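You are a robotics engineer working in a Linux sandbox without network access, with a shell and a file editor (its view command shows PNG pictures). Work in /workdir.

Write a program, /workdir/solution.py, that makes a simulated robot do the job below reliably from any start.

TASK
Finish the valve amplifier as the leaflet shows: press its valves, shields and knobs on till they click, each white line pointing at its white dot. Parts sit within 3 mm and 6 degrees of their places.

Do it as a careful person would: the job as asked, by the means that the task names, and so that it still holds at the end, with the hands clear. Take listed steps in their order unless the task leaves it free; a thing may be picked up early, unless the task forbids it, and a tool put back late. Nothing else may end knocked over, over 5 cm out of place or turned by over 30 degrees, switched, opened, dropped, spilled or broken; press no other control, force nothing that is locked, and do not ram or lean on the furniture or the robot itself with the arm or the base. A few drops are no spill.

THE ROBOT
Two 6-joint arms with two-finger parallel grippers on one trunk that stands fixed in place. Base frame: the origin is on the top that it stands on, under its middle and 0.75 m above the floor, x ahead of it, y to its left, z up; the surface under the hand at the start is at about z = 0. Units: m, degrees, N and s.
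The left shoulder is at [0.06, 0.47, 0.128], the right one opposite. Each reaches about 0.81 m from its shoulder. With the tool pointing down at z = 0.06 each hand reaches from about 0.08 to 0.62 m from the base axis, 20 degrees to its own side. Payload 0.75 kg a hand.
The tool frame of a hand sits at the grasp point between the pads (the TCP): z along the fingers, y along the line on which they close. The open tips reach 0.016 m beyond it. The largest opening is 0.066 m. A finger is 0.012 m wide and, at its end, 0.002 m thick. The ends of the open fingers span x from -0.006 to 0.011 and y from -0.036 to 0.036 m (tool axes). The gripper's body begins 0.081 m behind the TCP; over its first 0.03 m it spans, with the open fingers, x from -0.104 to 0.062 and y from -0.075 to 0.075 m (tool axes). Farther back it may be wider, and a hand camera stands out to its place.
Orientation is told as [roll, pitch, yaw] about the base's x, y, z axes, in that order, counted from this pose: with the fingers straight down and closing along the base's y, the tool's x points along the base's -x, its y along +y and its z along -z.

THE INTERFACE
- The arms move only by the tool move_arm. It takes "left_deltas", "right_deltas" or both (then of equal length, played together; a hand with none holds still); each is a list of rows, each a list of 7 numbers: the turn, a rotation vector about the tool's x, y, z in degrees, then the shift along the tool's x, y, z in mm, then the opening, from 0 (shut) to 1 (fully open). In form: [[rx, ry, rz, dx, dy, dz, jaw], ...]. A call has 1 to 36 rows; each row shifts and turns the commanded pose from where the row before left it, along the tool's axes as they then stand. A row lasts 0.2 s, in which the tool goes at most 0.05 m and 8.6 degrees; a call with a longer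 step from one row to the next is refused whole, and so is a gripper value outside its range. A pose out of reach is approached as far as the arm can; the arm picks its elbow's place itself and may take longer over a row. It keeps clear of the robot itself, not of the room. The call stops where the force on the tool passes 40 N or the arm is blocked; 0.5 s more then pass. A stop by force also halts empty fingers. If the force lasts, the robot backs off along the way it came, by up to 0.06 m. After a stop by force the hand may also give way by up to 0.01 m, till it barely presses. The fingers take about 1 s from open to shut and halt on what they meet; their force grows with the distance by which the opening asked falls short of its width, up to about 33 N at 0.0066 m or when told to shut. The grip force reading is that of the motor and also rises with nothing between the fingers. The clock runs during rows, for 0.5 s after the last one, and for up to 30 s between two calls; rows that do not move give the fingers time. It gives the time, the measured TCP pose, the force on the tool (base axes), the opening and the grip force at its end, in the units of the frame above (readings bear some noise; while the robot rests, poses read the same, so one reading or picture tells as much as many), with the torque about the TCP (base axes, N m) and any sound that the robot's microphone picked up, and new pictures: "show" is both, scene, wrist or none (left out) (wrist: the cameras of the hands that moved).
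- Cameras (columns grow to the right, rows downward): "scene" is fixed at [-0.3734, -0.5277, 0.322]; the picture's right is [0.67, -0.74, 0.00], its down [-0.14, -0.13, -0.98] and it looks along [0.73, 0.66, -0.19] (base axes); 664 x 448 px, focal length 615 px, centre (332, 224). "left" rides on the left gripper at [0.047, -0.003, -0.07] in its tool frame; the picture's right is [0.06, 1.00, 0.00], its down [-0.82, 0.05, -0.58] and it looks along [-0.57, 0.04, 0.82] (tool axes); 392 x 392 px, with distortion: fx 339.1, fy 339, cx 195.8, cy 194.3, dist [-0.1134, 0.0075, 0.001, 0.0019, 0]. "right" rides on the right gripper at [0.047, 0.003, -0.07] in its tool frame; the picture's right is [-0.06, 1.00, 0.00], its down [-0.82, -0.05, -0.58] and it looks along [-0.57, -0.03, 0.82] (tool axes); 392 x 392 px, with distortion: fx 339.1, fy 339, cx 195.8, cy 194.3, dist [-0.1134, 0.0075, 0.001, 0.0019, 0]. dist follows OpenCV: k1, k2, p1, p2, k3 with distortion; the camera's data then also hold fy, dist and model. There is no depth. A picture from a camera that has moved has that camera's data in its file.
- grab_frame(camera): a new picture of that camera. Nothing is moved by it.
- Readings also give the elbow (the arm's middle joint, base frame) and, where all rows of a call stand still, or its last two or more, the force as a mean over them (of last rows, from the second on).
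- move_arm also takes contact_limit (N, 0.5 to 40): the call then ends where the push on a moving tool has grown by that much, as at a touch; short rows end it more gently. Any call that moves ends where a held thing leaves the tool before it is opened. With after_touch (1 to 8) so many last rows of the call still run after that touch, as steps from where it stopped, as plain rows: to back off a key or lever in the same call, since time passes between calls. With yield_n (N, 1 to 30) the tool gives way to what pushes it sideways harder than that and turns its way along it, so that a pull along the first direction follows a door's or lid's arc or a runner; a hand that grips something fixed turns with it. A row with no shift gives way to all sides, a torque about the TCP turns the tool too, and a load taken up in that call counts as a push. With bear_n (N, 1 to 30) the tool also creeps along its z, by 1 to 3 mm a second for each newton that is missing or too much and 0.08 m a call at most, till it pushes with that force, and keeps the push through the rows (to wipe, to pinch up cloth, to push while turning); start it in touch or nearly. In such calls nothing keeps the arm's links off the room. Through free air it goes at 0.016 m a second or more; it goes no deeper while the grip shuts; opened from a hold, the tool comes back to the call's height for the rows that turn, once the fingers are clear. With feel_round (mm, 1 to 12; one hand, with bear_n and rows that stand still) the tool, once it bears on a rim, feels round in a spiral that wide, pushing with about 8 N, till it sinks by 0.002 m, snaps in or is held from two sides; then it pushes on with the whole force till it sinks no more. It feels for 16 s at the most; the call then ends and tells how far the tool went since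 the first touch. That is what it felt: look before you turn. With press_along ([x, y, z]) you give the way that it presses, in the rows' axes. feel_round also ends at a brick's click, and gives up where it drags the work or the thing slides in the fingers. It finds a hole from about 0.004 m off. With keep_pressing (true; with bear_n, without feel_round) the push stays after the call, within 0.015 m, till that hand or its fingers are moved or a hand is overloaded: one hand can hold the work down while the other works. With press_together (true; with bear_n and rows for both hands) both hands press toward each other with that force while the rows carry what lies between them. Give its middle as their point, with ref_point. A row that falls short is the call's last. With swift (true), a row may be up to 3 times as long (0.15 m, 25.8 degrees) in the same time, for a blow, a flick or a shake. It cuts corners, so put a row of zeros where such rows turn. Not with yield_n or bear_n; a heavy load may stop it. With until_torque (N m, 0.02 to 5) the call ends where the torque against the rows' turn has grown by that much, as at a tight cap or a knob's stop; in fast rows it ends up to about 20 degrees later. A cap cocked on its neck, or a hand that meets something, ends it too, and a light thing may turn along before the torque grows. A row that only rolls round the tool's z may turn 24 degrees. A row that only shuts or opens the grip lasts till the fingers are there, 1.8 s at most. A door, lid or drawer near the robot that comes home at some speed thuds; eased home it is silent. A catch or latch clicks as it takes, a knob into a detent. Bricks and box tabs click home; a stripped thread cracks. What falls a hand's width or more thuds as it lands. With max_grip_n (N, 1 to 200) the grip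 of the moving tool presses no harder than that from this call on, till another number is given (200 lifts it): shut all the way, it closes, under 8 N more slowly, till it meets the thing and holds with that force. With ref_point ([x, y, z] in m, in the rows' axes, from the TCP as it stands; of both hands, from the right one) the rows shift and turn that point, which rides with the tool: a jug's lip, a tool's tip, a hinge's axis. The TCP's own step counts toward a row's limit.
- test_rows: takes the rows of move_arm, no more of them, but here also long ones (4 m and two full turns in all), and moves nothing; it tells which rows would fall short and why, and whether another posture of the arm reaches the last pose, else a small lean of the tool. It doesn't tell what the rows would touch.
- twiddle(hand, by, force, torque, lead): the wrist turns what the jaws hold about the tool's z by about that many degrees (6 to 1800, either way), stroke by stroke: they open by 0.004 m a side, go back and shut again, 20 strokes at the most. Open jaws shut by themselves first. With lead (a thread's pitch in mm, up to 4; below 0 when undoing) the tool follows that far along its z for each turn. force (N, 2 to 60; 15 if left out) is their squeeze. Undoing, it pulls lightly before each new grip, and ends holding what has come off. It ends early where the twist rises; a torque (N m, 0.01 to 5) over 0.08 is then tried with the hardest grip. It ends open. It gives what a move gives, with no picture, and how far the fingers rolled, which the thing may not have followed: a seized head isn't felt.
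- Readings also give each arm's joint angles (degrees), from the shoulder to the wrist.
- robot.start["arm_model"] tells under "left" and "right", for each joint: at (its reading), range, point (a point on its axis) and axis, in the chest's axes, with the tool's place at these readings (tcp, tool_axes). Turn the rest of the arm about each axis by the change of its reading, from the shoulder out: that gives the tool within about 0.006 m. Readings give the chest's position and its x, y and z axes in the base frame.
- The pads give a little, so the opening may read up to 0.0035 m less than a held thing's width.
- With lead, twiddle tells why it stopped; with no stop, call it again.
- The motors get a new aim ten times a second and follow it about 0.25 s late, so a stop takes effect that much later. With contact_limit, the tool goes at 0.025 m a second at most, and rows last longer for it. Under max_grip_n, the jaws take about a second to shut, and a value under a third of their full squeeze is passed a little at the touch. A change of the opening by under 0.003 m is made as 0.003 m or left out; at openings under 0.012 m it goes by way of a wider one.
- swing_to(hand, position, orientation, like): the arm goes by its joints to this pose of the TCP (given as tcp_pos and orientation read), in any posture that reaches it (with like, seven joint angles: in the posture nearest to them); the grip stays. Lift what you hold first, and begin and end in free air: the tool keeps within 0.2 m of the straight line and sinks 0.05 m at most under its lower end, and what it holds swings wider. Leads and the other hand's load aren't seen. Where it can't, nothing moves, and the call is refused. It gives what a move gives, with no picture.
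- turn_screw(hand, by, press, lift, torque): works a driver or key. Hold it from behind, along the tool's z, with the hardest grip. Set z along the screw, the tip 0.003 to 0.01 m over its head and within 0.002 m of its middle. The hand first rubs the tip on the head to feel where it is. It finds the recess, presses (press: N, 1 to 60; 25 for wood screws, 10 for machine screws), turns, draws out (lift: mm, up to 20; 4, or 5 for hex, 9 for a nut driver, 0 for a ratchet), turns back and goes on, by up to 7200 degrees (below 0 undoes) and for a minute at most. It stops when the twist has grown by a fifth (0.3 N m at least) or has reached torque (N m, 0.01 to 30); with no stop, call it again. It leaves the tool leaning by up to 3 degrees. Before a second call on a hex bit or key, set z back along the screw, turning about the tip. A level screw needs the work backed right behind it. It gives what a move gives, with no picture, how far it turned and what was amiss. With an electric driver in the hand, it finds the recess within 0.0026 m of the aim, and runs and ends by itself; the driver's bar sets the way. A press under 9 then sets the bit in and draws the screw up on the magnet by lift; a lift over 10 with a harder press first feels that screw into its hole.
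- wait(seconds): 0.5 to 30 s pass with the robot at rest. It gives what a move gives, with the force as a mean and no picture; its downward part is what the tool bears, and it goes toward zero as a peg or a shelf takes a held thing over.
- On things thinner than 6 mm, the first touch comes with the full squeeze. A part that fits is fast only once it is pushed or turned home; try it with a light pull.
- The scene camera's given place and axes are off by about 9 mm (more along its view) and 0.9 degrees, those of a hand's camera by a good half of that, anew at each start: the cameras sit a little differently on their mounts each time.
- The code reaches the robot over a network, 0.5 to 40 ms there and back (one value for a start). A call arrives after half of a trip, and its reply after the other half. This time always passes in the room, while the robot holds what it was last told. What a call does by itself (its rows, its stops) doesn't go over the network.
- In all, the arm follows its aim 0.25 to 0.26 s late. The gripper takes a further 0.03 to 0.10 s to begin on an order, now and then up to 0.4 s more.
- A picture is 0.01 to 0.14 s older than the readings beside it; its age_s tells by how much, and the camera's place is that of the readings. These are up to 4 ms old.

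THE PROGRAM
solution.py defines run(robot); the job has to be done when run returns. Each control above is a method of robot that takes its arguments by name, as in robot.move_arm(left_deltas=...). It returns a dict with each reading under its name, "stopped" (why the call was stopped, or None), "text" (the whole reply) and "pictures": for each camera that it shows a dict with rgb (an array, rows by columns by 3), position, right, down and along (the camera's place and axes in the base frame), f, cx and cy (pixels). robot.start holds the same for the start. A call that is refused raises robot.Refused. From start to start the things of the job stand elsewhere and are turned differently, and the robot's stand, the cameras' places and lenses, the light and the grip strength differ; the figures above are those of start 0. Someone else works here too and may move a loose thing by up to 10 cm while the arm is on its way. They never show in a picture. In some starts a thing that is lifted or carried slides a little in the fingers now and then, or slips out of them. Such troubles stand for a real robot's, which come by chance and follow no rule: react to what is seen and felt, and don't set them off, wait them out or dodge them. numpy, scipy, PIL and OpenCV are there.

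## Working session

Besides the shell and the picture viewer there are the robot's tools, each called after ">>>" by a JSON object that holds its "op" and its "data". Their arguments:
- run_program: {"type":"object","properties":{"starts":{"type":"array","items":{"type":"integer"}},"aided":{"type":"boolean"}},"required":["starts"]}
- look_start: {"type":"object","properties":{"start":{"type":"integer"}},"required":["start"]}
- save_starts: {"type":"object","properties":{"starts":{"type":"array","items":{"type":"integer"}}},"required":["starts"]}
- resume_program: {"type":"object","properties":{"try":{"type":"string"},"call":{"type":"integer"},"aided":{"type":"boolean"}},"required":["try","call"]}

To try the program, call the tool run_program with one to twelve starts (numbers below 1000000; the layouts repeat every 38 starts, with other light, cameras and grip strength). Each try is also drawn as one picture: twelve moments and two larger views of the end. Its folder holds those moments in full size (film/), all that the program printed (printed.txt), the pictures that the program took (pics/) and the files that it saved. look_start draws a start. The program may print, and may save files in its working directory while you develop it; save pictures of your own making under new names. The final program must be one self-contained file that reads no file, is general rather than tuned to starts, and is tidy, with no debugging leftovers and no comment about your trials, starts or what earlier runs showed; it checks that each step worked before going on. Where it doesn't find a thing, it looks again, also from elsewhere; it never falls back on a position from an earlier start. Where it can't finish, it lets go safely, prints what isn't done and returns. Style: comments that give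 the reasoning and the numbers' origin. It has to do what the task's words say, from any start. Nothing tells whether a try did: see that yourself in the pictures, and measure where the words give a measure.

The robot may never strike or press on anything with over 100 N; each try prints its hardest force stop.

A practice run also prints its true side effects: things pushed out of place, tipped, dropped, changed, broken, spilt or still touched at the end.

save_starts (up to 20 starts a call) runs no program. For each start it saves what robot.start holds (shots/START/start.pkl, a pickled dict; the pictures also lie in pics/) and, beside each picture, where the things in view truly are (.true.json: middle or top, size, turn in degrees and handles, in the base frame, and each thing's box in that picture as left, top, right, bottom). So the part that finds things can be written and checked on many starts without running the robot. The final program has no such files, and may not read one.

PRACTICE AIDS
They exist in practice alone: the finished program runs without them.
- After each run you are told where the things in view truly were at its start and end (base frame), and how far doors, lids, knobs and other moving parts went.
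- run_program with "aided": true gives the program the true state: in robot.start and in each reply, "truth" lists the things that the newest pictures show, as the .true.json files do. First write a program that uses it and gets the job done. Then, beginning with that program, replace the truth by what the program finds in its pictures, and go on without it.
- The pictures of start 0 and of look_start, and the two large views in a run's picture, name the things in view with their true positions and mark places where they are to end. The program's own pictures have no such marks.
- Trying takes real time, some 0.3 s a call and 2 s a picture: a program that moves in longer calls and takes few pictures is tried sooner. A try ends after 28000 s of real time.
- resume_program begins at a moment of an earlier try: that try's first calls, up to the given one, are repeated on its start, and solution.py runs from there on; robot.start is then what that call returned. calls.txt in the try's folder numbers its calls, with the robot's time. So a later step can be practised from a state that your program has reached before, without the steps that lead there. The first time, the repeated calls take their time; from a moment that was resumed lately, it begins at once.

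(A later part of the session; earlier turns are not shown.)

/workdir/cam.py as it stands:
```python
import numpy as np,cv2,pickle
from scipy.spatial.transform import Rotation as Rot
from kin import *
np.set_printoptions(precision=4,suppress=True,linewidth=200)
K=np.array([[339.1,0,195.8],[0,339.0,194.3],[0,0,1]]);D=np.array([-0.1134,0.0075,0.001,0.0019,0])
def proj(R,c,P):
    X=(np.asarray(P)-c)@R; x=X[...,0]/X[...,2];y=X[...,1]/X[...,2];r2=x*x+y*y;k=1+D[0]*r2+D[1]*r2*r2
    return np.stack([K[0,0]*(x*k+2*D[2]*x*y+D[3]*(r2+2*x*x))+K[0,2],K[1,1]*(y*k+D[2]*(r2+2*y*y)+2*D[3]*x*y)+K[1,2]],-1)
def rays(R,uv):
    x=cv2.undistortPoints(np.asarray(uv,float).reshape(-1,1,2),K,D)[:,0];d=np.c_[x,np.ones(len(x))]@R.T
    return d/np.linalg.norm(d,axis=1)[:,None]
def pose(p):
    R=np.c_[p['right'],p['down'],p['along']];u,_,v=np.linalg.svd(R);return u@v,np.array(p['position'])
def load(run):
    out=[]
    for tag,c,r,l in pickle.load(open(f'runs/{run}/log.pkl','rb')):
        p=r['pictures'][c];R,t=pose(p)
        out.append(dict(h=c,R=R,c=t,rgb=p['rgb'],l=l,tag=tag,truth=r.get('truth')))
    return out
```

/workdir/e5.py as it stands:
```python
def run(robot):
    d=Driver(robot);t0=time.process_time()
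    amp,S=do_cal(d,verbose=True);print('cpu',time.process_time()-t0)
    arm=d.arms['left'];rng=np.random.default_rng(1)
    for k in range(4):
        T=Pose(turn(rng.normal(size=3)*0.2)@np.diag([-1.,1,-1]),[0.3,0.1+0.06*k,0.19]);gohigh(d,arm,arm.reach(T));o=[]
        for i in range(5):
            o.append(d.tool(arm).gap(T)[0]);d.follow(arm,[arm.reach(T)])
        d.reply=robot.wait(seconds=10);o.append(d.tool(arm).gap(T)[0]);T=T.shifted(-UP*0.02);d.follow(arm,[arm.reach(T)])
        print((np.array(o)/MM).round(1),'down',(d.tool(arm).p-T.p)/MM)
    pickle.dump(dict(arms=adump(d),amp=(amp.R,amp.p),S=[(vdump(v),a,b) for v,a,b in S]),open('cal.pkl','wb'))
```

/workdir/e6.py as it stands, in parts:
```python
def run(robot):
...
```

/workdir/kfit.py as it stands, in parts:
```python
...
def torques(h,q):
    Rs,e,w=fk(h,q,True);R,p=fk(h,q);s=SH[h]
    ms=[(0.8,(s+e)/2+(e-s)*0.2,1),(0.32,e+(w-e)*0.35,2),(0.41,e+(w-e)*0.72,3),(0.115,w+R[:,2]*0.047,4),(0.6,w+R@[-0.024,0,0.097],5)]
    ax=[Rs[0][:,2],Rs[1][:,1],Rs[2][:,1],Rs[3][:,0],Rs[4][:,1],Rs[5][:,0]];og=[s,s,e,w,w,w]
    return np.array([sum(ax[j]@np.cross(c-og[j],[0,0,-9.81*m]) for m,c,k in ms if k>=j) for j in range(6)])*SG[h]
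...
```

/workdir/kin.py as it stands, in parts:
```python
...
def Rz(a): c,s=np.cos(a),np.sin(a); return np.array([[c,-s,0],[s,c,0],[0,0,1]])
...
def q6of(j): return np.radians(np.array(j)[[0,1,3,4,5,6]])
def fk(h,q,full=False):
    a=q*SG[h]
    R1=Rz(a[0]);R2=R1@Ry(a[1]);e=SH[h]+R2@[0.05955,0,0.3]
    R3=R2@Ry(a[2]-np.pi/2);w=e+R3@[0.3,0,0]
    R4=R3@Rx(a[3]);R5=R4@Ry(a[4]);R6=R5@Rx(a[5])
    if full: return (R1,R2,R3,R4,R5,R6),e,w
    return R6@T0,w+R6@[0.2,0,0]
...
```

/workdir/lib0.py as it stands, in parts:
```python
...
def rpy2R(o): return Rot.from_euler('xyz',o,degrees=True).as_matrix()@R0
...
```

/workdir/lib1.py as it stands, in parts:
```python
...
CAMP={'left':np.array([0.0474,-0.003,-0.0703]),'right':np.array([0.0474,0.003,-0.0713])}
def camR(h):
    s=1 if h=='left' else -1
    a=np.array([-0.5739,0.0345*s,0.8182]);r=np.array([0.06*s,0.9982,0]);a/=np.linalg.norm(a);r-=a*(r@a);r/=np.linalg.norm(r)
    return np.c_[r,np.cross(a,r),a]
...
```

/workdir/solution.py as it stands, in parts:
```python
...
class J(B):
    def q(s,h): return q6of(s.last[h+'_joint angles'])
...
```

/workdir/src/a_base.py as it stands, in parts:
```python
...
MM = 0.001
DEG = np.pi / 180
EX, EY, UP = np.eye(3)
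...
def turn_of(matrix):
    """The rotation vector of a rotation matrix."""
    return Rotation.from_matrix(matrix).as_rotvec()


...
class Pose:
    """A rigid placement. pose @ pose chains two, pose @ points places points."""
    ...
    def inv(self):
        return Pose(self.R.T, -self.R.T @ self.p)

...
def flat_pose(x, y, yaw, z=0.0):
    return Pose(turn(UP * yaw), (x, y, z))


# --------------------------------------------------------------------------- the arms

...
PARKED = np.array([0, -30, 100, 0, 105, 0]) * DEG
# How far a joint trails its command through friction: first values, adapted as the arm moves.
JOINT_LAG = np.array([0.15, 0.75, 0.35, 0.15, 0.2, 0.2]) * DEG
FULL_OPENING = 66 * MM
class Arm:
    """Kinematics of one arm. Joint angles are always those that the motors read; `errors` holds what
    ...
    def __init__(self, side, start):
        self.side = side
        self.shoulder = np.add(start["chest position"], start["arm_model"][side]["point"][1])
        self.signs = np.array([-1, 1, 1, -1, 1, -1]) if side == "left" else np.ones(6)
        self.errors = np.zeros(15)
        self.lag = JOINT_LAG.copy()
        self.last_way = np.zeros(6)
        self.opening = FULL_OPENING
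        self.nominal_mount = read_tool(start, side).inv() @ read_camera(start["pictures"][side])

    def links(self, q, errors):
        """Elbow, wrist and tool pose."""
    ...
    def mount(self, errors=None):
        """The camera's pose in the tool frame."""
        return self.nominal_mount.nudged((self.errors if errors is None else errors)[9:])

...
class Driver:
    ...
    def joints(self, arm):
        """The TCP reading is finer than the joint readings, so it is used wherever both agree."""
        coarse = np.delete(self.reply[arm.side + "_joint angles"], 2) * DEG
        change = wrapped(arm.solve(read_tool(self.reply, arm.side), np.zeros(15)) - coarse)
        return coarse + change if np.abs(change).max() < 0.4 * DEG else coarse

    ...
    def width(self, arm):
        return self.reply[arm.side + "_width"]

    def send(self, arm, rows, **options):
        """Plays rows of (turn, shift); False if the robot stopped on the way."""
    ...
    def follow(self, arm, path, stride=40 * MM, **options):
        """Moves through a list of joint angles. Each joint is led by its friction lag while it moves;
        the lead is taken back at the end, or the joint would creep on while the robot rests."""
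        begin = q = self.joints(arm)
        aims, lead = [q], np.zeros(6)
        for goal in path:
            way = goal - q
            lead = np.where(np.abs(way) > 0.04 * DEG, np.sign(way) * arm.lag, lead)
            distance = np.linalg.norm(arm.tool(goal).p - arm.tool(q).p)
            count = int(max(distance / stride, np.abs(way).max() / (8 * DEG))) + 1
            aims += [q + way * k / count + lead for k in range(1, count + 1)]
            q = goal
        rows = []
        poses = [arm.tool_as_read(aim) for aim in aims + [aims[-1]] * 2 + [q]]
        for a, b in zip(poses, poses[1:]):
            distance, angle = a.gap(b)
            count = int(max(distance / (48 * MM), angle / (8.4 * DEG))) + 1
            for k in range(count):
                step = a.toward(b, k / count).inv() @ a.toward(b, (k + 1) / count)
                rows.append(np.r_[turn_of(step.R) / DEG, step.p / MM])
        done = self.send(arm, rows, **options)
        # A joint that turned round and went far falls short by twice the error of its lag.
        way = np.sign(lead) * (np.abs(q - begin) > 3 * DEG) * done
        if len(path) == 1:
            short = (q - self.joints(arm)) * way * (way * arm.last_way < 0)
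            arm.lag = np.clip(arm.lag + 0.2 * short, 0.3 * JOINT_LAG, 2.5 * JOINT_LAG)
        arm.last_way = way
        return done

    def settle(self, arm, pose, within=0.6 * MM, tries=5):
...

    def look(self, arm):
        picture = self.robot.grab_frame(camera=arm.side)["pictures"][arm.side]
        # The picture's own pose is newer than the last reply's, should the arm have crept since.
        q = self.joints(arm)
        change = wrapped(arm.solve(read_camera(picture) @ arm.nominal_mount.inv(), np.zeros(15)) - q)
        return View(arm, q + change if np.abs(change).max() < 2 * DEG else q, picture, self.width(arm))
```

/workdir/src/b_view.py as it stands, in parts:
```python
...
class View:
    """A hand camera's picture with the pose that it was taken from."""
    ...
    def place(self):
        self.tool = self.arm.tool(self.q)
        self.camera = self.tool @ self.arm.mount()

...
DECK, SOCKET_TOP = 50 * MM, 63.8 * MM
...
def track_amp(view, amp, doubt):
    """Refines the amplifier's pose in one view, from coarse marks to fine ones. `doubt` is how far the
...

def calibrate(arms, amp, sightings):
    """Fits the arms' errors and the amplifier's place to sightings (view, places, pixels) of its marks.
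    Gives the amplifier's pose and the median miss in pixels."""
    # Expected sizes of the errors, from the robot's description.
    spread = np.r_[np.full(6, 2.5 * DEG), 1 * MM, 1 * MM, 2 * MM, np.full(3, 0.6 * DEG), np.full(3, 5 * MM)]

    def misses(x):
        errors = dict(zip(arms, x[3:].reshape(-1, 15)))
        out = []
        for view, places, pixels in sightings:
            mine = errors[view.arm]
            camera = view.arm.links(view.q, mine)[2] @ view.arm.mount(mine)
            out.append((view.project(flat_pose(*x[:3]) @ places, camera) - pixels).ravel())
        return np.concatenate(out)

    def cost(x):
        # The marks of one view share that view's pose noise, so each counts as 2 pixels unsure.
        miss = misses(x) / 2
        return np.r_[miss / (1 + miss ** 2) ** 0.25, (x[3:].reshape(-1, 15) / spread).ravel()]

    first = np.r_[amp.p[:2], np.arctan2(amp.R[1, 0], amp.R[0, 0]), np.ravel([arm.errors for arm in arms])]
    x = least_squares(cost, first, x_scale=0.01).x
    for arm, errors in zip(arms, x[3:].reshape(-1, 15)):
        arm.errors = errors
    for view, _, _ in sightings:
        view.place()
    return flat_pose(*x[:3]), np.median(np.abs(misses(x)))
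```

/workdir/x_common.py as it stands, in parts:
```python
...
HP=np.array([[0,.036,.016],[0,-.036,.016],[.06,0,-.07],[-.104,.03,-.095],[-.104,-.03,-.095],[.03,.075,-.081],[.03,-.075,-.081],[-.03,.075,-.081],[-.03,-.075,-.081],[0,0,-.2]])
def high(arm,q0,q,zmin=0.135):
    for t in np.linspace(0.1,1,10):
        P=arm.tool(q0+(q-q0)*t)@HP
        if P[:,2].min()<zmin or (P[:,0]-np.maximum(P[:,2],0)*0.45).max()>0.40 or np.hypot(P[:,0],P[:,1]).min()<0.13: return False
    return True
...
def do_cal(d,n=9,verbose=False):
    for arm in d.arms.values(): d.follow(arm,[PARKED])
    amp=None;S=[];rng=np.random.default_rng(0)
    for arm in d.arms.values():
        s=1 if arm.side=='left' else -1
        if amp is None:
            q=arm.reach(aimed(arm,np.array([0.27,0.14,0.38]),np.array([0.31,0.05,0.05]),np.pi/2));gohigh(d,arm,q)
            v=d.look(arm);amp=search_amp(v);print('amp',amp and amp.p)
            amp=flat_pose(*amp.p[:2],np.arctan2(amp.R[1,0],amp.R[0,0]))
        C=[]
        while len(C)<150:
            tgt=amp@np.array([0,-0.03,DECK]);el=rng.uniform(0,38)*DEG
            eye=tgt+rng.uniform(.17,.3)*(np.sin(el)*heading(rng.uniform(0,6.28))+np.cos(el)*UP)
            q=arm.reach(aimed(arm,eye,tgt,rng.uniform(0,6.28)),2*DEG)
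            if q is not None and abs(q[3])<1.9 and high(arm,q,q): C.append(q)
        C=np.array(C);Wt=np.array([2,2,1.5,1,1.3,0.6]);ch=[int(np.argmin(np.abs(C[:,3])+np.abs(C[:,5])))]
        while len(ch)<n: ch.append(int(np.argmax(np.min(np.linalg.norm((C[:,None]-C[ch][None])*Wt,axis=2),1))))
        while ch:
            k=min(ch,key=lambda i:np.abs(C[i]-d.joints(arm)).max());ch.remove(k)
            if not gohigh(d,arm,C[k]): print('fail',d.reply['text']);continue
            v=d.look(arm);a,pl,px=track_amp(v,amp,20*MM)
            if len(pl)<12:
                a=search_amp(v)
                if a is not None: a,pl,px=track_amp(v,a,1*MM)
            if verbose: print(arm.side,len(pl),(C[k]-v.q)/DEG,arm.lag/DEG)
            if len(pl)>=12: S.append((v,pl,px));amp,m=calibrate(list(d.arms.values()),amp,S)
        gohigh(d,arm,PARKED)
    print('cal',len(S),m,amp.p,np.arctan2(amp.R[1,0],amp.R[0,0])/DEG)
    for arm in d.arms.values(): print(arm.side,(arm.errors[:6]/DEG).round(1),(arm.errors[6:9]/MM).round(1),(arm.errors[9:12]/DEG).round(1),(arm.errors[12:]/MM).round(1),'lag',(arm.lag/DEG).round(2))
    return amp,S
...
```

>>> {"op": "run_program", "data": {"starts": [4,8,36]}}

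```text
start 4: the program ran to its end; ended at 43 s after 33 calls; force stops 0; side effects: none; picture: runs/009_start4/film.png
truly, at the start (base frame, m): valve amplifier middle [0.306, 0.058, 0.051], turned -19.0 degrees; short valve middle [0.26, 0.296, 0.045], turned -90.0 degrees; short valve middle [0.26, 0.234, 0.045], turned -90.0 degrees; tall valve middle [0.33, 0.296, 0.058], turned -90.0 degrees; tall valve middle [0.33, 0.234, 0.058], turned -90.0 degrees; valve shield middle [0.361, -0.161, 0.046], turned -94.0 degrees; valve shield middle [0.356, -0.229, 0.046], turned -94.0 degrees; pointer knob middle [0.237, -0.163, 0.017], turned 163.0 degrees; pointer knob middle [0.297, -0.191, 0.017], turned -94.0 degrees; pointer knob middle [0.205, -0.204, 0.011], turned 89.0 degrees; knob board middle [0.309, -0.192, 0.004], turned -94.0 degrees; valve board middle [0.295, 0.265, 0.012], turned -90.0 degrees; amplifier leaflet middle [0.595, 0.032, 0.133], turned -85.0 degrees; red plug middle [0.262, -0.291, 0.007], turned 90.0 degrees; red patch lead middle [0.392, -0.312, 0.003]; red plug middle [0.262, -0.333, 0.007], turned 90.0 degrees
truly, at the end (base frame, m): valve amplifier middle [0.306, 0.058, 0.051], turned -19.0 degrees; short valve middle [0.26, 0.296, 0.045], turned -90.0 degrees; short valve middle [0.26, 0.234, 0.045], turned -90.0 degrees; tall valve middle [0.33, 0.296, 0.058], turned -90.0 degrees; tall valve middle [0.33, 0.234, 0.058], turned -90.0 degrees; valve shield middle [0.361, -0.161, 0.046], turned -94.0 degrees; valve shield middle [0.356, -0.229, 0.046], turned -94.0 degrees; pointer knob middle [0.297, -0.191, 0.017], turned -94.0 degrees; synthesizer tune knob middle [0.358, -0.496, 0.064], turned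 to 135.0 degrees (shut 0.0, open 270.0); valve board middle [0.295, 0.265, 0.012], turned -90.0 degrees; knob board middle [0.309, -0.192, 0.004], turned -94.0 degrees; synthesizer speed knob middle [0.358, -0.552, 0.064], turned to 135.0 degrees (shut 0.0, open 270.0); amplifier leaflet middle [0.595, 0.032, 0.133], turned -85.0 degrees; synthesizer decay knob middle [0.358, -0.608, 0.064], turned to 135.0 degrees (shut 0.0, open 270.0); patch synthesizer middle [0.302, -0.58, 0.029], turned -90.0 degrees; green plug middle [0.262, -0.416, 0.007], turned 90.0 degrees
truly, parts that move: synthesizer tune knob turns from 0 (shut) to 270 (open) degrees: 135 at the start, 135 to 135 on the way, 135 at the end; synthesizer speed knob turns from 0 (shut) to 270 (open) degrees: 135 at the start, 135 to 135 on the way, 135 at the end; synthesizer decay knob turns from 0 (shut) to 270 (open) degrees: 135 at the start, 135 to 135 on the way, 135 at the end
b [ 0.08 -0.5   0.52  0.2   0.04  0.11] mid [ 0.01  0.09  0.16  0.18 -0.08 -0.06]
b [0.03 0.75 0.47 0.36 0.08 0.03] mid [-0.19 -0.02  0.44  0.19 -0.29 -0.16]
b [-0.12 -1.06  0.94  0.1  -0.14  0.02] mid [ 0.14  0.82 -0.47 -0.27  0.39 -0.06]
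b [-0.08  0.84  0.    0.17  0.06  0.24] mid [ 0.12  2.25 -3.06 -0.14  1.22  0.08]
[[ 0.2   1.39 -3.01 -0.31  1.12 -0.16]
 [ 0.2   1.37 -2.96 -0.31  1.09 -0.16]
 [ 0.2   1.35 -2.9  -0.31  1.06 -0.16]
 [ 0.19  1.61 -3.35 -0.27  1.38 -0.16]]
dither [ 0.12  1.99 -3.04 -0.31  1.79 -0.08]
dither [ 0.07  1.05 -1.51 -0.26  1.03 -0.23]

start 8: the program ran to its end; ended at 43 s after 33 calls; force stops 0; side effects: none; picture: runs/009_start8/film.png
truly, at the start (base frame, m): valve amplifier middle [0.305, 0.15, 0.051], turned -90.0 degrees; short valve middle [0.204, 0.403, 0.015], turned 172.0 degrees; short valve middle [0.285, 0.286, 0.038], turned 165.0 degrees; tall valve middle [0.329, 0.531, 0.015], turned -92.0 degrees; tall valve middle [0.379, 0.29, 0.015], turned -65.0 degrees; valve shield middle [0.388, -0.051, 0.024], turned 60.0 degrees; valve shield middle [0.343, -0.109, 0.046], turned -93.0 degrees; pointer knob middle [0.242, -0.03, 0.017], turned -93.0 degrees; pointer knob middle [0.293, 0.015, 0.011], turned -12.0 degrees; pointer knob middle [0.247, -0.075, 0.017], turned 5.0 degrees; synthesizer speed knob middle [0.358, -0.452, 0.064], turned to 135.0 degrees (shut 0.0, open 270.0); synthesizer decay knob middle [0.358, -0.508, 0.064], turned to 135.0 degrees (shut 0.0, open 270.0); synthesizer tune knob middle [0.358, -0.396, 0.064], turned to 135.0 degrees (shut 0.0, open 270.0); synthesizer level knob middle [0.358, -0.564, 0.064], turned to 135.0 degrees (shut 0.0, open 270.0); patch synthesizer middle [0.302, -0.48, 0.029], turned -90.0 degrees; green patch lead middle [0.391, -0.295, 0.003]
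truly, at the end (base frame, m): valve amplifier middle [0.305, 0.15, 0.051], turned -90.0 degrees; short valve middle [0.204, 0.403, 0.015], turned 172.0 degrees; short valve middle [0.285, 0.286, 0.038], turned 165.0 degrees; tall valve middle [0.379, 0.29, 0.015], turned -65.0 degrees; valve shield middle [0.388, -0.051, 0.024], turned 60.0 degrees; valve shield middle [0.343, -0.109, 0.046], turned -93.0 degrees; pointer knob middle [0.242, -0.03, 0.017], turned -93.0 degrees; pointer knob middle [0.293, 0.015, 0.011], turned -12.0 degrees; pointer knob middle [0.247, -0.075, 0.017], turned 5.0 degrees; knob board middle [0.295, -0.073, 0.004], turned -93.0 degrees; red plug middle [0.262, -0.191, 0.007], turned 90.0 degrees; synthesizer speed knob middle [0.358, -0.452, 0.064], turned to 135.0 degrees (shut 0.0, open 270.0); synthesizer decay knob middle [0.358, -0.508, 0.064], turned to 135.0 degrees (shut 0.0, open 270.0); synthesizer tune knob middle [0.358, -0.396, 0.064], turned to 135.0 degrees (shut 0.0, open 270.0); synthesizer level knob middle [0.358, -0.564, 0.064], turned to 135.0 degrees (shut 0.0, open 270.0); patch synthesizer middle [0.302, -0.48, 0.029], turned -90.0 degrees
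truly, parts that move: synthesizer speed knob turns from 0 (shut) to 270 (open) degrees: 135 at the start, 135 to 135 on the way, 135 at the end; synthesizer decay knob turns from 0 (shut) to 270 (open) degrees: 135 at the start, 135 to 135 on the way, 135 at the end; synthesizer tune knob turns from 0 (shut) to 270 (open) degrees: 135 at the start, 135 to 135 on the way, 135 at the end; synthesizer level knob turns from 0 (shut) to 270 (open) degrees: 135 at the start, 135 to 135 on the way, 135 at the end
b [ 0.13 -0.48  0.38  0.15  0.13  0.19] mid [-0.13  0.21 -0.04  0.11  0.03 -0.32]
b [0.17 0.44 0.51 0.09 0.2  0.14] mid [-0.14 -0.02  0.21  0.1  -0.11 -0.15]
b [-0.08 -0.65  0.18  0.13  0.04  0.08] mid [ 0.07  1.64 -2.15 -0.12  1.24  0.09]
b [ 0.06  1.26 -0.53 -0.02  0.66  0.08] mid [ 0.09  0.83 -0.46 -0.3   0.22 -0.08]
[[ 0.02  0.05 -0.09 -0.28  0.26 -0.18]
 [ 0.02  0.12 -0.23 -0.28  0.32 -0.18]
 [ 0.02  0.12 -0.23 -0.28  0.32 -0.18]
 [ 0.02  0.17 -0.32 -0.28  0.36 -0.17]]
dither [-0.17  1.68 -2.57 -0.06  1.63  0.  ]
dither [ 0.02  1.64 -1.5  -0.29  0.88 -0.27]

start 36: the program ran to its end; ended at 42 s after 33 calls; force stops 0; side effects: none; picture: runs/009_start36/film.png
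truly, at the start (base frame, m): valve amplifier middle [0.305, 0.163, 0.051], turned -85.0 degrees; short valve middle [0.242, 0.448, 0.015], turned 100.0 degrees; short valve middle [0.261, 0.333, 0.045], turned -92.0 degrees; tall valve middle [0.335, 0.503, 0.015], turned -101.0 degrees; tall valve middle [0.331, 0.331, 0.058], turned -92.0 degrees; valve shield middle [0.34, -0.014, 0.046], turned -85.0 degrees; valve shield middle [0.461, -0.058, 0.018], turned -173.0 degrees; pointer knob middle [0.235, -0.016, 0.017], turned -85.0 degrees; pointer knob middle [0.295, -0.025, 0.017], turned 32.0 degrees; pointer knob middle [0.265, -0.101, 0.017], turned 28.0 degrees; synthesizer speed knob middle [0.358, -0.452, 0.064], turned to 135.0 degrees (shut 0.0, open 270.0); synthesizer decay knob middle [0.358, -0.508, 0.064], turned to 135.0 degrees (shut 0.0, open 270.0); synthesizer tune knob middle [0.358, -0.396, 0.064], turned to 135.0 degrees (shut 0.0, open 270.0); synthesizer level knob middle [0.358, -0.564, 0.064], turned to 135.0 degrees (shut 0.0, open 270.0); patch synthesizer middle [0.302, -0.48, 0.029], turned -90.0 degrees; green patch lead middle [0.391, -0.295, 0.003]
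truly, at the end (base frame, m): valve amplifier middle [0.305, 0.163, 0.051], turned -85.0 degrees; tall valve middle [0.335, 0.503, 0.015], turned -101.0 degrees; tall valve middle [0.331, 0.331, 0.058], turned -92.0 degrees; valve shield middle [0.34, -0.014, 0.046], turned -85.0 degrees; valve shield middle [0.461, -0.058, 0.018], turned -173.0 degrees; pointer knob middle [0.235, -0.016, 0.017], turned -85.0 degrees; pointer knob middle [0.295, -0.025, 0.017], turned 32.0 degrees; pointer knob middle [0.265, -0.101, 0.017], turned 28.0 degrees; knob board middle [0.293, -0.052, 0.004], turned -85.0 degrees; amplifier leaflet middle [0.556, 0.067, 0.133], turned -83.0 degrees; red plug middle [0.262, -0.191, 0.007], turned 90.0 degrees; synthesizer speed knob middle [0.358, -0.452, 0.064], turned to 135.0 degrees (shut 0.0, open 270.0); synthesizer decay knob middle [0.358, -0.508, 0.064], turned to 135.0 degrees (shut 0.0, open 270.0); synthesizer tune knob middle [0.358, -0.396, 0.064], turned to 135.0 degrees (shut 0.0, open 270.0); synthesizer level knob middle [0.358, -0.564, 0.064], turned to 135.0 degrees (shut 0.0, open 270.0); patch synthesizer middle [0.302, -0.48, 0.029], turned -90.0 degrees
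truly, parts that move: synthesizer speed knob turns from 0 (shut) to 270 (open) degrees: 135 at the start, 135 to 135 on the way, 135 at the end; synthesizer decay knob turns from 0 (shut) to 270 (open) degrees: 135 at the start, 135 to 135 on the way, 135 at the end; synthesizer tune knob turns from 0 (shut) to 270 (open) degrees: 135 at the start, 135 to 135 on the way, 135 at the end; synthesizer level knob turns from 0 (shut) to 270 (open) degrees: 135 at the start, 135 to 135 on the way, 135 at the end
b [ 0.09 -0.54  0.36  0.14  0.22  0.07] mid [ 0.24  0.2   0.12 -0.32  0.01  0.41]
b [0.09 0.54 0.46 0.15 0.22 0.1 ] mid [ 0.15  0.38 -0.01 -0.23  0.02  0.15]
b [-0.06 -0.61 -0.2   0.19  0.48  0.07] mid [ 0.15  1.61 -0.99 -0.74  0.7  -0.04]
b [-0.06  0.91  0.25  0.16  0.26  0.19] mid [ 0.17  1.73 -1.32 -0.71  0.79 -0.1 ]
[[ 0.22  0.99 -1.84 -0.84  0.77 -0.3 ]
 [ 0.22  0.92 -1.64 -0.84  0.64 -0.29]
 [ 0.2   0.9  -1.56 -0.85  0.58 -0.32]
 [ 0.22  0.98 -1.66 -0.9   0.69 -0.33]]
dither [ 0.03  1.29 -1.   -0.6   0.59  0.14]
dither [ 0.16  1.44 -0.94 -0.74  0.49 -0.19]
```

```bash
cd /workdir; cat > kfit2.py <<'E'
from cam import *
from scipy.optimize import least_squares
exec(open('lib1.py').read().split('def inlim')[0])
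from lib0 import rpy2R
V=pickle.load(open('vv.pkl','rb'))
for run in('006_start1','006_start2','006_start4'):
  for h in('left','right'):
    W=[v for v in V if v['run']==run and v['h']==h]
    for v in W: v['q']=q6of(v['l'][h+'_joint angles'])
    def res(x,mode):
        r=[]
        for v in W:
            R,p=fk(h,v['q']+x[:6]);Rn,pn=fk(h,v['q'])
            Rt_,pt_=(Rn,pn) if mode==2 else (rpy2R(v['l'][h+'_orientation']),np.array(v['l'][h+'_tcp_pos']))
            Rg,cg=(v['R'],v['c']) if mode==0 else (Rt_@camR(h),pt_+Rt_@CAMP[h])
            Rc=R@Rot.from_rotvec(x[6:9]).as_matrix()@Rn.T@Rg;c=p+R@(Rn.T@(cg-pn)+x[9:12])
            RA=Rz(x[12])@v['RA'];Rt=RA@v['Rf'];ct=v['A']+x[13:16]+RA@v['cf']
            r.append(np.r_[Rot.from_matrix(Rt@Rc.T).as_rotvec()*0.2,(ct+Rt[:,2]*0.22-c-Rc[:,2]*0.22)])
        return np.r_[np.ravel(r)/0.0005,x[:6]/0.05,x[6:9]/0.01,x[9:12]/0.004,x[12]/0.005,x[13:15]/0.0003,x[15]/0.01]
    print(run[4:],h,end=' ')
    for mode in(0,1,2):
        s=least_squares(res,np.zeros(16),args=(mode,),x_scale=0.01);r=res(s.x,mode)[:6*len(W)].reshape(-1,6)*0.5
        print(r.std(0).round(2),round(s.x[15]*1e3,1),end=' ')
    print()
for v in load('006_start4')[:10]:
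    h=v['h'];R=rpy2R(v['l'][h+'_orientation']);print((R.T@(v['c']-v['l'][h+'_tcp_pos'])*1000).round(1),R[2].round(2),v['l'][h+'_joint angles'])
E
python3 kfit2.py
```

```text
start1 left [0.19 0.25 0.1  0.16 0.19 0.34] 5.1 [0.22 0.28 0.11 0.14 0.14 0.23] 5.6 [0.2  0.27 0.14 0.27 0.19 0.34] 5.2 
start1 right [0.21 0.26 0.22 0.34 0.58 0.5 ] 9.8 [0.24 0.28 0.25 0.3  0.54 0.47] 7.6 [0.28 0.27 0.24 0.31 0.61 0.63] 7.4 
start2 left [0.44 0.26 0.13 0.31 0.19 0.38] 3.9 [0.43 0.24 0.16 0.35 0.21 0.39] 4.4 [0.45 0.3  0.17 0.47 0.29 0.49] 4.3 
start2 right [0.27 0.42 0.13 0.23 0.12 0.32] 9.1 [0.26 0.43 0.13 0.2  0.13 0.3 ] 7.2 [0.23 0.42 0.23 0.35 0.26 0.5 ] 7.3 
start4 left [0.3  0.24 0.15 0.42 0.27 0.52] 6.0 [0.34 0.23 0.16 0.44 0.25 0.55] 5.9 [0.34 0.28 0.19 0.46 0.25 0.62] 5.8 
start4 right [0.45 0.22 0.11 0.15 0.15 0.16] 5.3 [0.48 0.21 0.15 0.1  0.22 0.15] 3.8 [0.48 0.22 0.19 0.33 0.21 0.38] 3.8 
[ 48.2  -3.  -69.9] [ 0.3  -0.17 -0.94] [64.8, 21.5, 0.0, 58.8, 3.0, 79.9, 141.1]
[ 48.1  -3.1 -70.2] [ 0.39  0.15 -0.91] [52.8, 35.5, 0.0, 42.0, 24.9, 99.4, 120.1]
[ 47.7  -3.7 -69.7] [ 0.46 -0.35 -0.82] [49.3, -1.1, 0.0, 99.6, 31.8, 63.2, 78.0]
[ 47.6  -2.6 -69.8] [ 0.76  0.21 -0.61] [39.3, -11.8, 0.0, 116.3, 47.4, 39.7, 130.8]
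[ 47.5  -3.5 -70. ] [ 0.36 -0.25 -0.9 ] [54.6, 3.9, 0.0, 91.0, 25.3, 78.0, 68.3]
[ 47.5  -1.8 -69.9] [ 0.4   0.29 -0.87] [49.5, 0.2, 0.0, 94.4, -3.7, 55.8, -136.7]
[ 47.9  -3.3 -69.8] [ 0.45  0.14 -0.88] [48.2, 29.0, 0.0, 46.9, 28.7, 100.9, 117.2]
[ 46.4  -2.4 -70.4] [ 0.1  -0.18 -0.98] [43.5, 18.7, 0.0, 67.5, 3.8, 105.3, -43.5]
[ 47.7  -3.1 -69.8] [ 0.77 -0.06 -0.63] [41.8, -6.5, 0.0, 122.8, 59.8, 40.6, 89.6]
[ 47.7  -3.8 -69.7] [ 0.84 -0.22 -0.5 ] [28.2, 26.9, 0.0, 76.9, 57.4, 95.3, 55.9]
```

```bash
cd /workdir; python3 - <<'E'
s=open('src/a_base.py').read()
a=s.index("        # A joint that turned round and went far");b=s.index("        return done\n")
s=s[:a]+s[b:]
s=s.replace("        done = self.send(arm, rows, **options)\n        return done\n","        return self.send(arm, rows, **options)\n")
s=s.replace("begin = q = self.joints(arm)","q = self.joints(arm)")
s=s.replace("        self.lag = JOINT_LAG.copy()\n        self.last_way = np.zeros(6)\n","")
s=s.replace("lead = np.where(np.abs(way) > 0.04 * DEG, np.sign(way) * arm.lag, lead)","lead = np.clip(lead + 3 * way, -JOINT_LAG, JOINT_LAG)")
s=s.replace("# How far a joint trails its command through friction: first values, adapted as the arm moves.\nJOINT_LAG = np.array([0.15, 0.75, 0.35, 0.15, 0.2, 0.2]) * DEG","# How far each joint trails its command through friction, measured by coming at a pose from both sides.\nJOINT_LAG = np.array([0.1, 0.55, 0.4, 0.15, 0.15, 0.1]) * DEG")
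s=s.replace("return coarse + change if np.abs(change).max() < 0.4 * DEG else coarse","return coarse + change if np.abs(change).max() < 1 * DEG else coarse")
a=s.index("    def look(self, arm):")
s=s[:a]+'''    def look(self, arm):
        """A still row lets the arm come to rest and gives a picture together with its readings."""
        self.send(arm, np.zeros((1, 6)), show="wrist")
        return View(arm, self.joints(arm), self.reply["pictures"][arm.side], self.width(arm))
'''
open('src/a_base.py','w').write(s)
s=open('x_common.py').read()
s=s.replace(",arm.lag/DEG)",")").replace(",'lag',(arm.lag/DEG).round(2))",")").replace("print('fail',d.reply['text'])","print('fail')").replace("abs(q[3])<1.9 and","abs(q[3])<1.9 and q[2]>30*DEG and")
s=s.replace("def high(arm,q0,q,zmin=0.135):\n    for t in np.linspace(0.1,1,10):","def high(arm,q0,q,zmin=0.135):\n    if q0 is q: zmin+=0.012\n    for t in np.linspace(0.1,1,10 if q0 is not q else 1):")
open('x_common.py','w').write(s)
E
sed -i 's/verbose=True/verbose=False/' e5.py; cat src/a_base.py src/b_view.py x_common.py e5.py > solution.py
```

```text
(no output)
```

>>> {"op": "run_program", "data": {"starts": [4,1]}}

```text
start 4: the program ran to its end; ended at 195 s after 77 calls; force stops 0; side effects: none; picture: runs/010_start4/film.png
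truly, at the start (base frame, m): valve amplifier middle [0.306, 0.058, 0.051], turned -19.0 degrees; short valve middle [0.26, 0.296, 0.045], turned -90.0 degrees; short valve middle [0.26, 0.234, 0.045], turned -90.0 degrees; tall valve middle [0.33, 0.296, 0.058], turned -90.0 degrees; tall valve middle [0.33, 0.234, 0.058], turned -90.0 degrees; valve shield middle [0.361, -0.161, 0.046], turned -94.0 degrees; valve shield middle [0.356, -0.229, 0.046], turned -94.0 degrees; pointer knob middle [0.237, -0.163, 0.017], turned 163.0 degrees; pointer knob middle [0.297, -0.191, 0.017], turned -94.0 degrees; pointer knob middle [0.205, -0.204, 0.011], turned 89.0 degrees; knob board middle [0.309, -0.192, 0.004], turned -94.0 degrees; valve board middle [0.295, 0.265, 0.012], turned -90.0 degrees; amplifier leaflet middle [0.595, 0.032, 0.133], turned -85.0 degrees; red plug middle [0.262, -0.291, 0.007], turned 90.0 degrees; red patch lead middle [0.392, -0.312, 0.003]; red plug middle [0.262, -0.333, 0.007], turned 90.0 degrees
truly, at the end (base frame, m): valve amplifier middle [0.306, 0.058, 0.051], turned -19.0 degrees; short valve middle [0.26, 0.296, 0.045], turned -90.0 degrees; short valve middle [0.26, 0.234, 0.045], turned -90.0 degrees; tall valve middle [0.33, 0.296, 0.058], turned -90.0 degrees; tall valve middle [0.33, 0.234, 0.058], turned -90.0 degrees; valve shield middle [0.361, -0.161, 0.046], turned -94.0 degrees; valve shield middle [0.356, -0.229, 0.046], turned -94.0 degrees; pointer knob middle [0.237, -0.163, 0.017], turned 163.0 degrees; pointer knob middle [0.297, -0.191, 0.017], turned -94.0 degrees; pointer knob middle [0.205, -0.204, 0.011], turned 89.0 degrees; valve board middle [0.295, 0.265, 0.012], turned -90.0 degrees; synthesizer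 tune knob middle [0.358, -0.496, 0.064], turned to 135.0 degrees (shut 0.0, open 270.0); synthesizer speed knob middle [0.358, -0.552, 0.064], turned to 135.0 degrees (shut 0.0, open 270.0); synthesizer decay knob middle [0.358, -0.608, 0.064], turned to 135.0 degrees (shut 0.0, open 270.0); patch synthesizer middle [0.302, -0.58, 0.029], turned -90.0 degrees; green plug middle [0.262, -0.416, 0.007], turned 90.0 degrees
truly, parts that move: synthesizer tune knob turns from 0 (shut) to 270 (open) degrees: 135 at the start, 135 to 135 on the way, 135 at the end; synthesizer speed knob turns from 0 (shut) to 270 (open) degrees: 135 at the start, 135 to 135 on the way, 135 at the end; synthesizer decay knob turns from 0 (shut) to 270 (open) degrees: 135 at the start, 135 to 135 on the way, 135 at the end
amp [ 0.3103  0.0517 -0.003 ]
cal 18 0.1532380242590321 [0.3026 0.059  0.    ] -18.876063082918904
left [-0.8 -0.3  0.2  1.4  1.5 -0.1] [0.  0.2 0.4] [-0.2 -0.3  0. ] [-1.1  0.1 -0.6]
right [-0.5 -0.   0.1  1.2  1.2  1.2] [-0.  -0.2  0.7] [-0.1  0.2  0.1] [ 2.7 -5.1  5.7]
cpu 5.587374478
[6.3 3.1 2.6 3.4 2.2 4.4] down [-1.1836  1.3819 -3.0448]
[2.8 2.2 2.5 1.  0.8 0.3] down [-0.7167  0.6288 -0.2783]
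[2.2 1.5 1.1 1.5 0.6 0.4] down [ 0.0698 -0.7012  0.3749]
[3.2 1.2 0.7 0.9 1.6 1.3] down [ 0.9198 -0.7639 -0.9683]

start 1: the program ran to its end; ended at 204 s after 77 calls; force stops 0; side effects: none; picture: runs/010_start1/film.png
truly, at the start (base frame, m): valve amplifier middle [0.305, 0.05, 0.051], turned -90.0 degrees; short valve middle [0.218, 0.381, 0.015], turned 97.0 degrees; short valve middle [0.279, 0.187, 0.015], turned -82.0 degrees; tall valve middle [0.33, 0.296, 0.058], turned -90.0 degrees; tall valve middle [0.345, 0.18, 0.049], turned 75.0 degrees; valve shield middle [0.373, -0.128, 0.026], turned 3.0 degrees; valve shield middle [0.319, -0.218, 0.027], turned 65.0 degrees; pointer knob middle [0.232, -0.122, 0.017], turned -92.0 degrees; pointer knob middle [0.285, -0.084, 0.011], turned 177.0 degrees; pointer knob middle [0.207, -0.188, 0.017], turned -43.0 degrees; knob board middle [0.286, -0.163, 0.004], turned -92.0 degrees; valve board middle [0.295, 0.265, 0.012], turned -90.0 degrees; red plug middle [0.262, -0.291, 0.007], turned 90.0 degrees; amplifier leaflet middle [0.574, 0.167, 0.133], turned -87.0 degrees; red patch lead middle [0.391, -0.312, 0.003]; red plug middle [0.262, -0.333, 0.007], turned 90.0 degrees
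truly, at the end (base frame, m): valve amplifier middle [0.305, 0.05, 0.051], turned -90.0 degrees; short valve middle [0.218, 0.381, 0.015], turned 97.0 degrees; short valve middle [0.279, 0.187, 0.015], turned -82.0 degrees; tall valve middle [0.33, 0.296, 0.058], turned -90.0 degrees; tall valve middle [0.345, 0.18, 0.049], turned 75.0 degrees; valve shield middle [0.373, -0.128, 0.026], turned 3.0 degrees; valve shield middle [0.319, -0.218, 0.027], turned 65.0 degrees; pointer knob middle [0.232, -0.122, 0.017], turned -92.0 degrees; pointer knob middle [0.285, -0.084, 0.011], turned 177.0 degrees; pointer knob middle [0.207, -0.188, 0.017], turned -43.0 degrees; valve board middle [0.295, 0.265, 0.012], turned -90.0 degrees; synthesizer tune knob middle [0.358, -0.496, 0.064], turned to 135.0 degrees (shut 0.0, open 270.0); synthesizer speed knob middle [0.358, -0.552, 0.064], turned to 135.0 degrees (shut 0.0, open 270.0); orange t-shirt middle [0.385, 0.519, 0.034], its own corners (two of the hem, then the upper outer ends) [[0.464, 0.523, 0.001], [0.394, 0.511, 0.001], [0.331, 0.614, 0.001], [0.438, 0.457, 0.001]], the middle of its top edge [0.304, 0.531, 0.01], 17% lying open; amplifier leaflet middle [0.574, 0.167, 0.133], turned -87.0 degrees; synthesizer decay knob middle [0.358, -0.608, 0.064], turned to 135.0 degrees (shut 0.0, open 270.0)
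truly, parts that move: synthesizer tune knob turns from 0 (shut) to 270 (open) degrees: 135 at the start, 135 to 135 on the way, 135 at the end; synthesizer speed knob turns from 0 (shut) to 270 (open) degrees: 135 at the start, 135 to 135 on the way, 135 at the end; synthesizer decay knob turns from 0 (shut) to 270 (open) degrees: 135 at the start, 135 to 135 on the way, 135 at the end
amp [0.2994 0.043  0.0053]
cal 18 0.13210907179184517 [0.3102 0.0531 0.    ] -89.92078480827804
left [ 0.9  0.3 -0.3 -3.5 -0.8  1.3] [-0.  -0.1 -0.3] [ 0.4  0.4 -0.1] [ 6.4 -0.8 -0.5]
right [-0.1  0.1  0.   1.3 -2.3 -0.3] [0.  0.1 0.7] [-0.   0.3 -0.1] [-0.   6.5  8.7]
cpu 5.767388680000001
[10.3  1.6  0.9  3.2  1.5  0.9] down [-0.015   0.3608 -0.1178]
[0.9 0.7 1.6 3.9 2.3 1.3] down [ 1.4312 -0.4781  0.3069]
[0.9 0.9 0.3 1.8 1.  0.5] down [-0.1594 -0.2165  1.7949]
[2.2 1.  1.7 1.1 1.  0.6] down [ 0.9646  0.21   -1.3449]
```

```bash
cd /workdir; python3 - <<'E'
s=open('src/b_view.py').read()
a=s.index("def calibrate(")
s=s[:a]+'''def calibrate(arms, amp, sightings):
    """Fits the arms' errors and the amplifier's place to sightings (view, amplifier's pose as the camera
    saw it). Gives the amplifier's pose and each sighting's miss."""
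    # Expected sizes of the errors, from the robot's description.
    spread = np.r_[np.full(6, 2 * DEG), 0.5 * MM, 0.5 * MM, 1.5 * MM, np.full(3, 0.5 * DEG), np.full(3, 5 * MM)]

    def misses(x):
        errors, wanted, out = dict(zip(arms, x[3:].reshape(-1, 15))), flat_pose(*x[:3]), []
        for view, seen in sightings:
            mine = errors[view.arm]
            got = view.arm.links(view.q, mine)[2] @ view.arm.mount(mine) @ seen
            # A turn counts as the shift that it makes at 0.2 m, about the distance of view.
            out.append(np.r_[turn_of(got.R @ wanted.R.T) * 0.2, got @ (UP * DECK) - wanted @ (UP * DECK)])
        return np.array(out)

    def cost(x):
        miss = misses(x).ravel() / (0.3 * MM)
        return np.r_[miss / (1 + (miss / 2) ** 2) ** 0.25, (x[3:].reshape(-1, 15) / spread).ravel()]

    first = np.r_[amp.p[:2], yaw_of(amp), np.ravel([arm.errors for arm in arms])]
    x = least_squares(cost, first, x_scale=0.01).x
    for arm, errors in zip(arms, x[3:].reshape(-1, 15)):
        arm.errors = errors
    for view, _ in sightings:
        view.place()
    return flat_pose(*x[:3]), np.linalg.norm(misses(x), axis=1)
'''
open('src/b_view.py','w').write(s)
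s=open('src/a_base.py').read()
s=s.replace("# --------------------------------------------------------------------------- the arms","def yaw_of(pose):\n    return np.arctan2(pose.R[1, 0], pose.R[0, 0])\n\n\n# --------------------------------------------------------------------------- the arms")
open('src/a_base.py','w').write(s)
s=open('x_common.py').read()
s=s.replace("S.append((v,pl,px));","S.append((v,v.camera.inv()@a));").replace("print('cal',len(S),m,","print('cal',len(S),np.median(m)/MM,m.max()/MM,").replace("a,pl,px=track_amp(v,a,1*MM)","a,pl,px=track_amp(v,a,3*MM)")
s+='''
def aload(D):
    out={}
    for k,v in D.items():
        a=Arm.__new__(Arm);a.__dict__.update(v);a.nominal_mount=Pose(*v['nominal_mount']);out[k]=a
    return out
def vload(arms,v): return View(arms[v['side']],v['q'],v['pic'],v['width'])
'''
open('x_common.py','w').write(s)
E
cat > off.py <<'E'
import glob
for f in sorted(glob.glob('/workdir/src/*.py')): exec(compile(open(f).read(),f,'exec'))
exec(open('/workdir/x_common.py').read())
E
cat > t1.py <<'E'
exec(open('off.py').read())
for r in('010_start4','010_start1'):
    D=pickle.load(open(f'runs/{r}/cal.pkl','rb'));arms=aload(D['arms']);amp=Pose(*D['amp']);S=[]
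    for v,_,_ in D['S']:
        v=vload(arms,v);a,pl,px=track_amp(v,amp,10*MM);S.append((v,v.camera.inv()@a))
    amp,m=calibrate(list(arms.values()),amp,S);print(amp.p,yaw_of(amp)/DEG,(m/MM).round(1))
    for arm in arms.values(): print(arm.side,(arm.errors[:6]/DEG).round(1),(arm.errors[6:9]/MM).round(1),(arm.errors[9:12]/DEG).round(1),(arm.errors[12:]/MM).round(1))
E
python3 t1.py
```

```text
[0.3002 0.059  0.    ] -19.05508576030269 [0.8 0.4 0.7 0.7 0.9 0.7 0.9 0.7 0.6 0.5 0.4 0.4 0.3 0.3 0.4 0.3 0.6 0.9]
left [-0.7 -0.5  0.3  1.6  1.6 -0.1] [ 0.   0.9 -1.4] [-0.3 -0.2  0. ] [-1.3 -0.1 -1.1]
right [-0.2 -0.   0.2  1.2  1.2  1.7] [-0.  -0.9  0.7] [-0.2  0.3  0.1] [ 2.4 -4.6  5.4]
[0.3101 0.0532 0.    ] -89.81494379980826 [0.5 0.3 0.4 0.5 0.8 0.2 0.4 0.5 0.7 1.  0.6 0.6 0.5 0.3 0.6 0.4 0.3 0.5]
left [ 0.9  0.2 -0.3 -3.5 -0.8  1.3] [-0.  -0.1 -0.9] [ 0.5  0.4 -0.1] [ 6.5 -0.7 -0.4]
right [-0.2  0.1  0.1  1.4 -2.4 -0.3] [0.  0.1 0.9] [ 0.2  0.2 -0.1] [0.3 7.2 9.1]
```

```bash
cd /workdir; cat > kfit3.py <<'E'
from cam import *
from scipy.optimize import least_squares
exec(open('lib1.py').read().split('def inlim')[0])
exec(open('kfit.py').read().split("V=pickle")[1].split('\n',1)[1].split('for run')[0])
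from lib0 import rpy2R
V=pickle.load(open('vv.pkl','rb'))
for run in('006_start1','006_start2','006_start4'):
  for h in('left','right'):
    W=[v for v in V if v['run']==run and v['h']==h];prev=np.radians([0,-30,100,0,105,0])
    for v in W: v['q']=q6of(v['l'][h+'_joint angles']);v['tau']=torques(h,v['q']);v['dir']=np.tanh((v['q']-prev)/0.02);prev=v['q']
    def res(x,mode):
        r=[]
        for v in W:
            dq=x[:6]+('k' in mode)*x[17:23]*v['tau']+('d' in mode)*x[23:29]*v['dir']+('g' in mode)*x[29:35]*np.tanh(v['tau']/0.03)+('s' in mode)*x[35:41]*v['q']
            R,p=fk(h,v['q']+dq);Rn,pn=fk(h,v['q'])
            Rt_,pt_=(rpy2R(v['l'][h+'_orientation']),np.array(v['l'][h+'_tcp_pos']))
            Rg,cg=(Rt_@camR(h),pt_+Rt_@CAMP[h])
            Rc=R@Rot.from_rotvec(x[6:9]).as_matrix()@Rn.T@Rg;c=p+R@(Rn.T@(cg-pn)+x[9:12])
            RA=Rot.from_rotvec([x[15]*('t' in mode),x[16]*('t' in mode),0]).as_matrix()@v['RA'];Rt=RA@v['Rf'];ct=v['A']+x[12:15]+[0,0,0.005]+RA@v['cf']
            r.append(np.r_[Rot.from_matrix(Rt@Rc.T).as_rotvec()*0.2,(ct+Rt[:,2]*0.22-c-Rc[:,2]*0.22)])
        return np.r_[np.ravel(r)/0.0003,x[:6]/0.05,x[6:9]/0.01,x[9:12]/0.005,x[12:15]/0.01,x[15:]/0.03]
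    print(run[4:],h,end=' ')
    for mode in('','t','k','d','g','s','kdg'):
        s=least_squares(res,np.zeros(41),args=(mode,),x_scale=0.01);r=res(s.x,mode)[:6*len(W)].reshape(-1,6)*0.3
        print(mode,r.std().round(3),end=' ')
        if mode=='': print((s.x[12:15]*1e3).round(1),np.degrees(s.x[:6]).round(1),end=' ')
    print('\n     ',(s.x[12:15]*1e3).round(1),'k',np.degrees(s.x[18:23]).round(2),'d',np.degrees(s.x[23:29]).round(2),'g',np.degrees(s.x[32:35]).round(2))
E
python3 kfit3.py
```

```text
start1 left  0.186 [2.8 2.6 1.1] [ 1.1  0.2 -0.2 -3.5 -0.7  1.4] t 0.185 k 0.172 d 0.185 g 0.178 s 0.182 kdg 0.168 
      [2.8 2.9 1.3] k [-0.   -0.15 -0.01 -0.24 -0.09] d [ 0.   -0.   -0.    0.01 -0.   -0.  ] g [ 0.02  0.02 -0.03]
start1 right  0.216 [ 4.8  2.8 -0.7] [-0.2  0.   0.2  1.5 -2.4 -0.2] t 0.207 k 0.211 d 0.207 g 0.212 s 0.201 kdg 0.197 
      [ 4.8  2.4 -0. ] k [-0.01 -0.15 -0.26 -0.07  0.12] d [ 0.01  0.01 -0.    0.01  0.01 -0.02] g [ 0.05 -0.01 -0.01]
start2 left  0.328 [ 0.8 -0.8 -1.1] [ 0.5  0.5 -0.3 -0.7 -0.5 -0.2] t 0.215 k 0.313 d 0.322 g 0.321 s 0.321 kdg 0.304 
      [ 0.8 -1.  -1.6] k [ 0.    0.31 -0.06  0.04 -0.1 ] d [ 0.01  0.01 -0.01  0.01  0.    0.02] g [ 0.04 -0.02  0.05]
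start2 right  0.267 [ 4.9 -1.9  1.9] [-0.8 -0.3  0.4  0.9 -0.4 -3.6] t 0.182 k 0.223 d 0.259 g 0.252 s 0.228 kdg 0.218 
      [ 5.  -1.4  2.6] k [-0.    0.08 -0.52 -0.04 -1.34] d [ 0.   -0.01 -0.01  0.   -0.    0.01] g [ 0.01 -0.    0.06]
start4 left  0.334 [-6.9 -1.   2.1] [-0.5 -0.5  0.3  1.6  1.6 -0. ] t 0.178 k 0.314 d 0.328 g 0.321 s 0.322 kdg 0.303 
      [-6.9 -0.2  4. ] k [ 0.02 -0.19 -0.22 -0.25  0.33] d [ 0.   -0.03 -0.01 -0.01  0.    0.01] g [-0.03 -0.01 -0.03]
start4 right  0.25 [-8.   3.7 -1.2] [0.1 0.  0.1 1.2 1.1 1.8] t 0.244 k 0.232 d 0.248 g 0.25 s 0.225 kdg 0.225 
      [-8.6  2.5  0.1] k [ 0.03 -0.15  0.23 -0.17 -0.87] d [-0.   -0.01 -0.01  0.01 -0.   -0.  ] g [-0.03  0.01  0.04]
```

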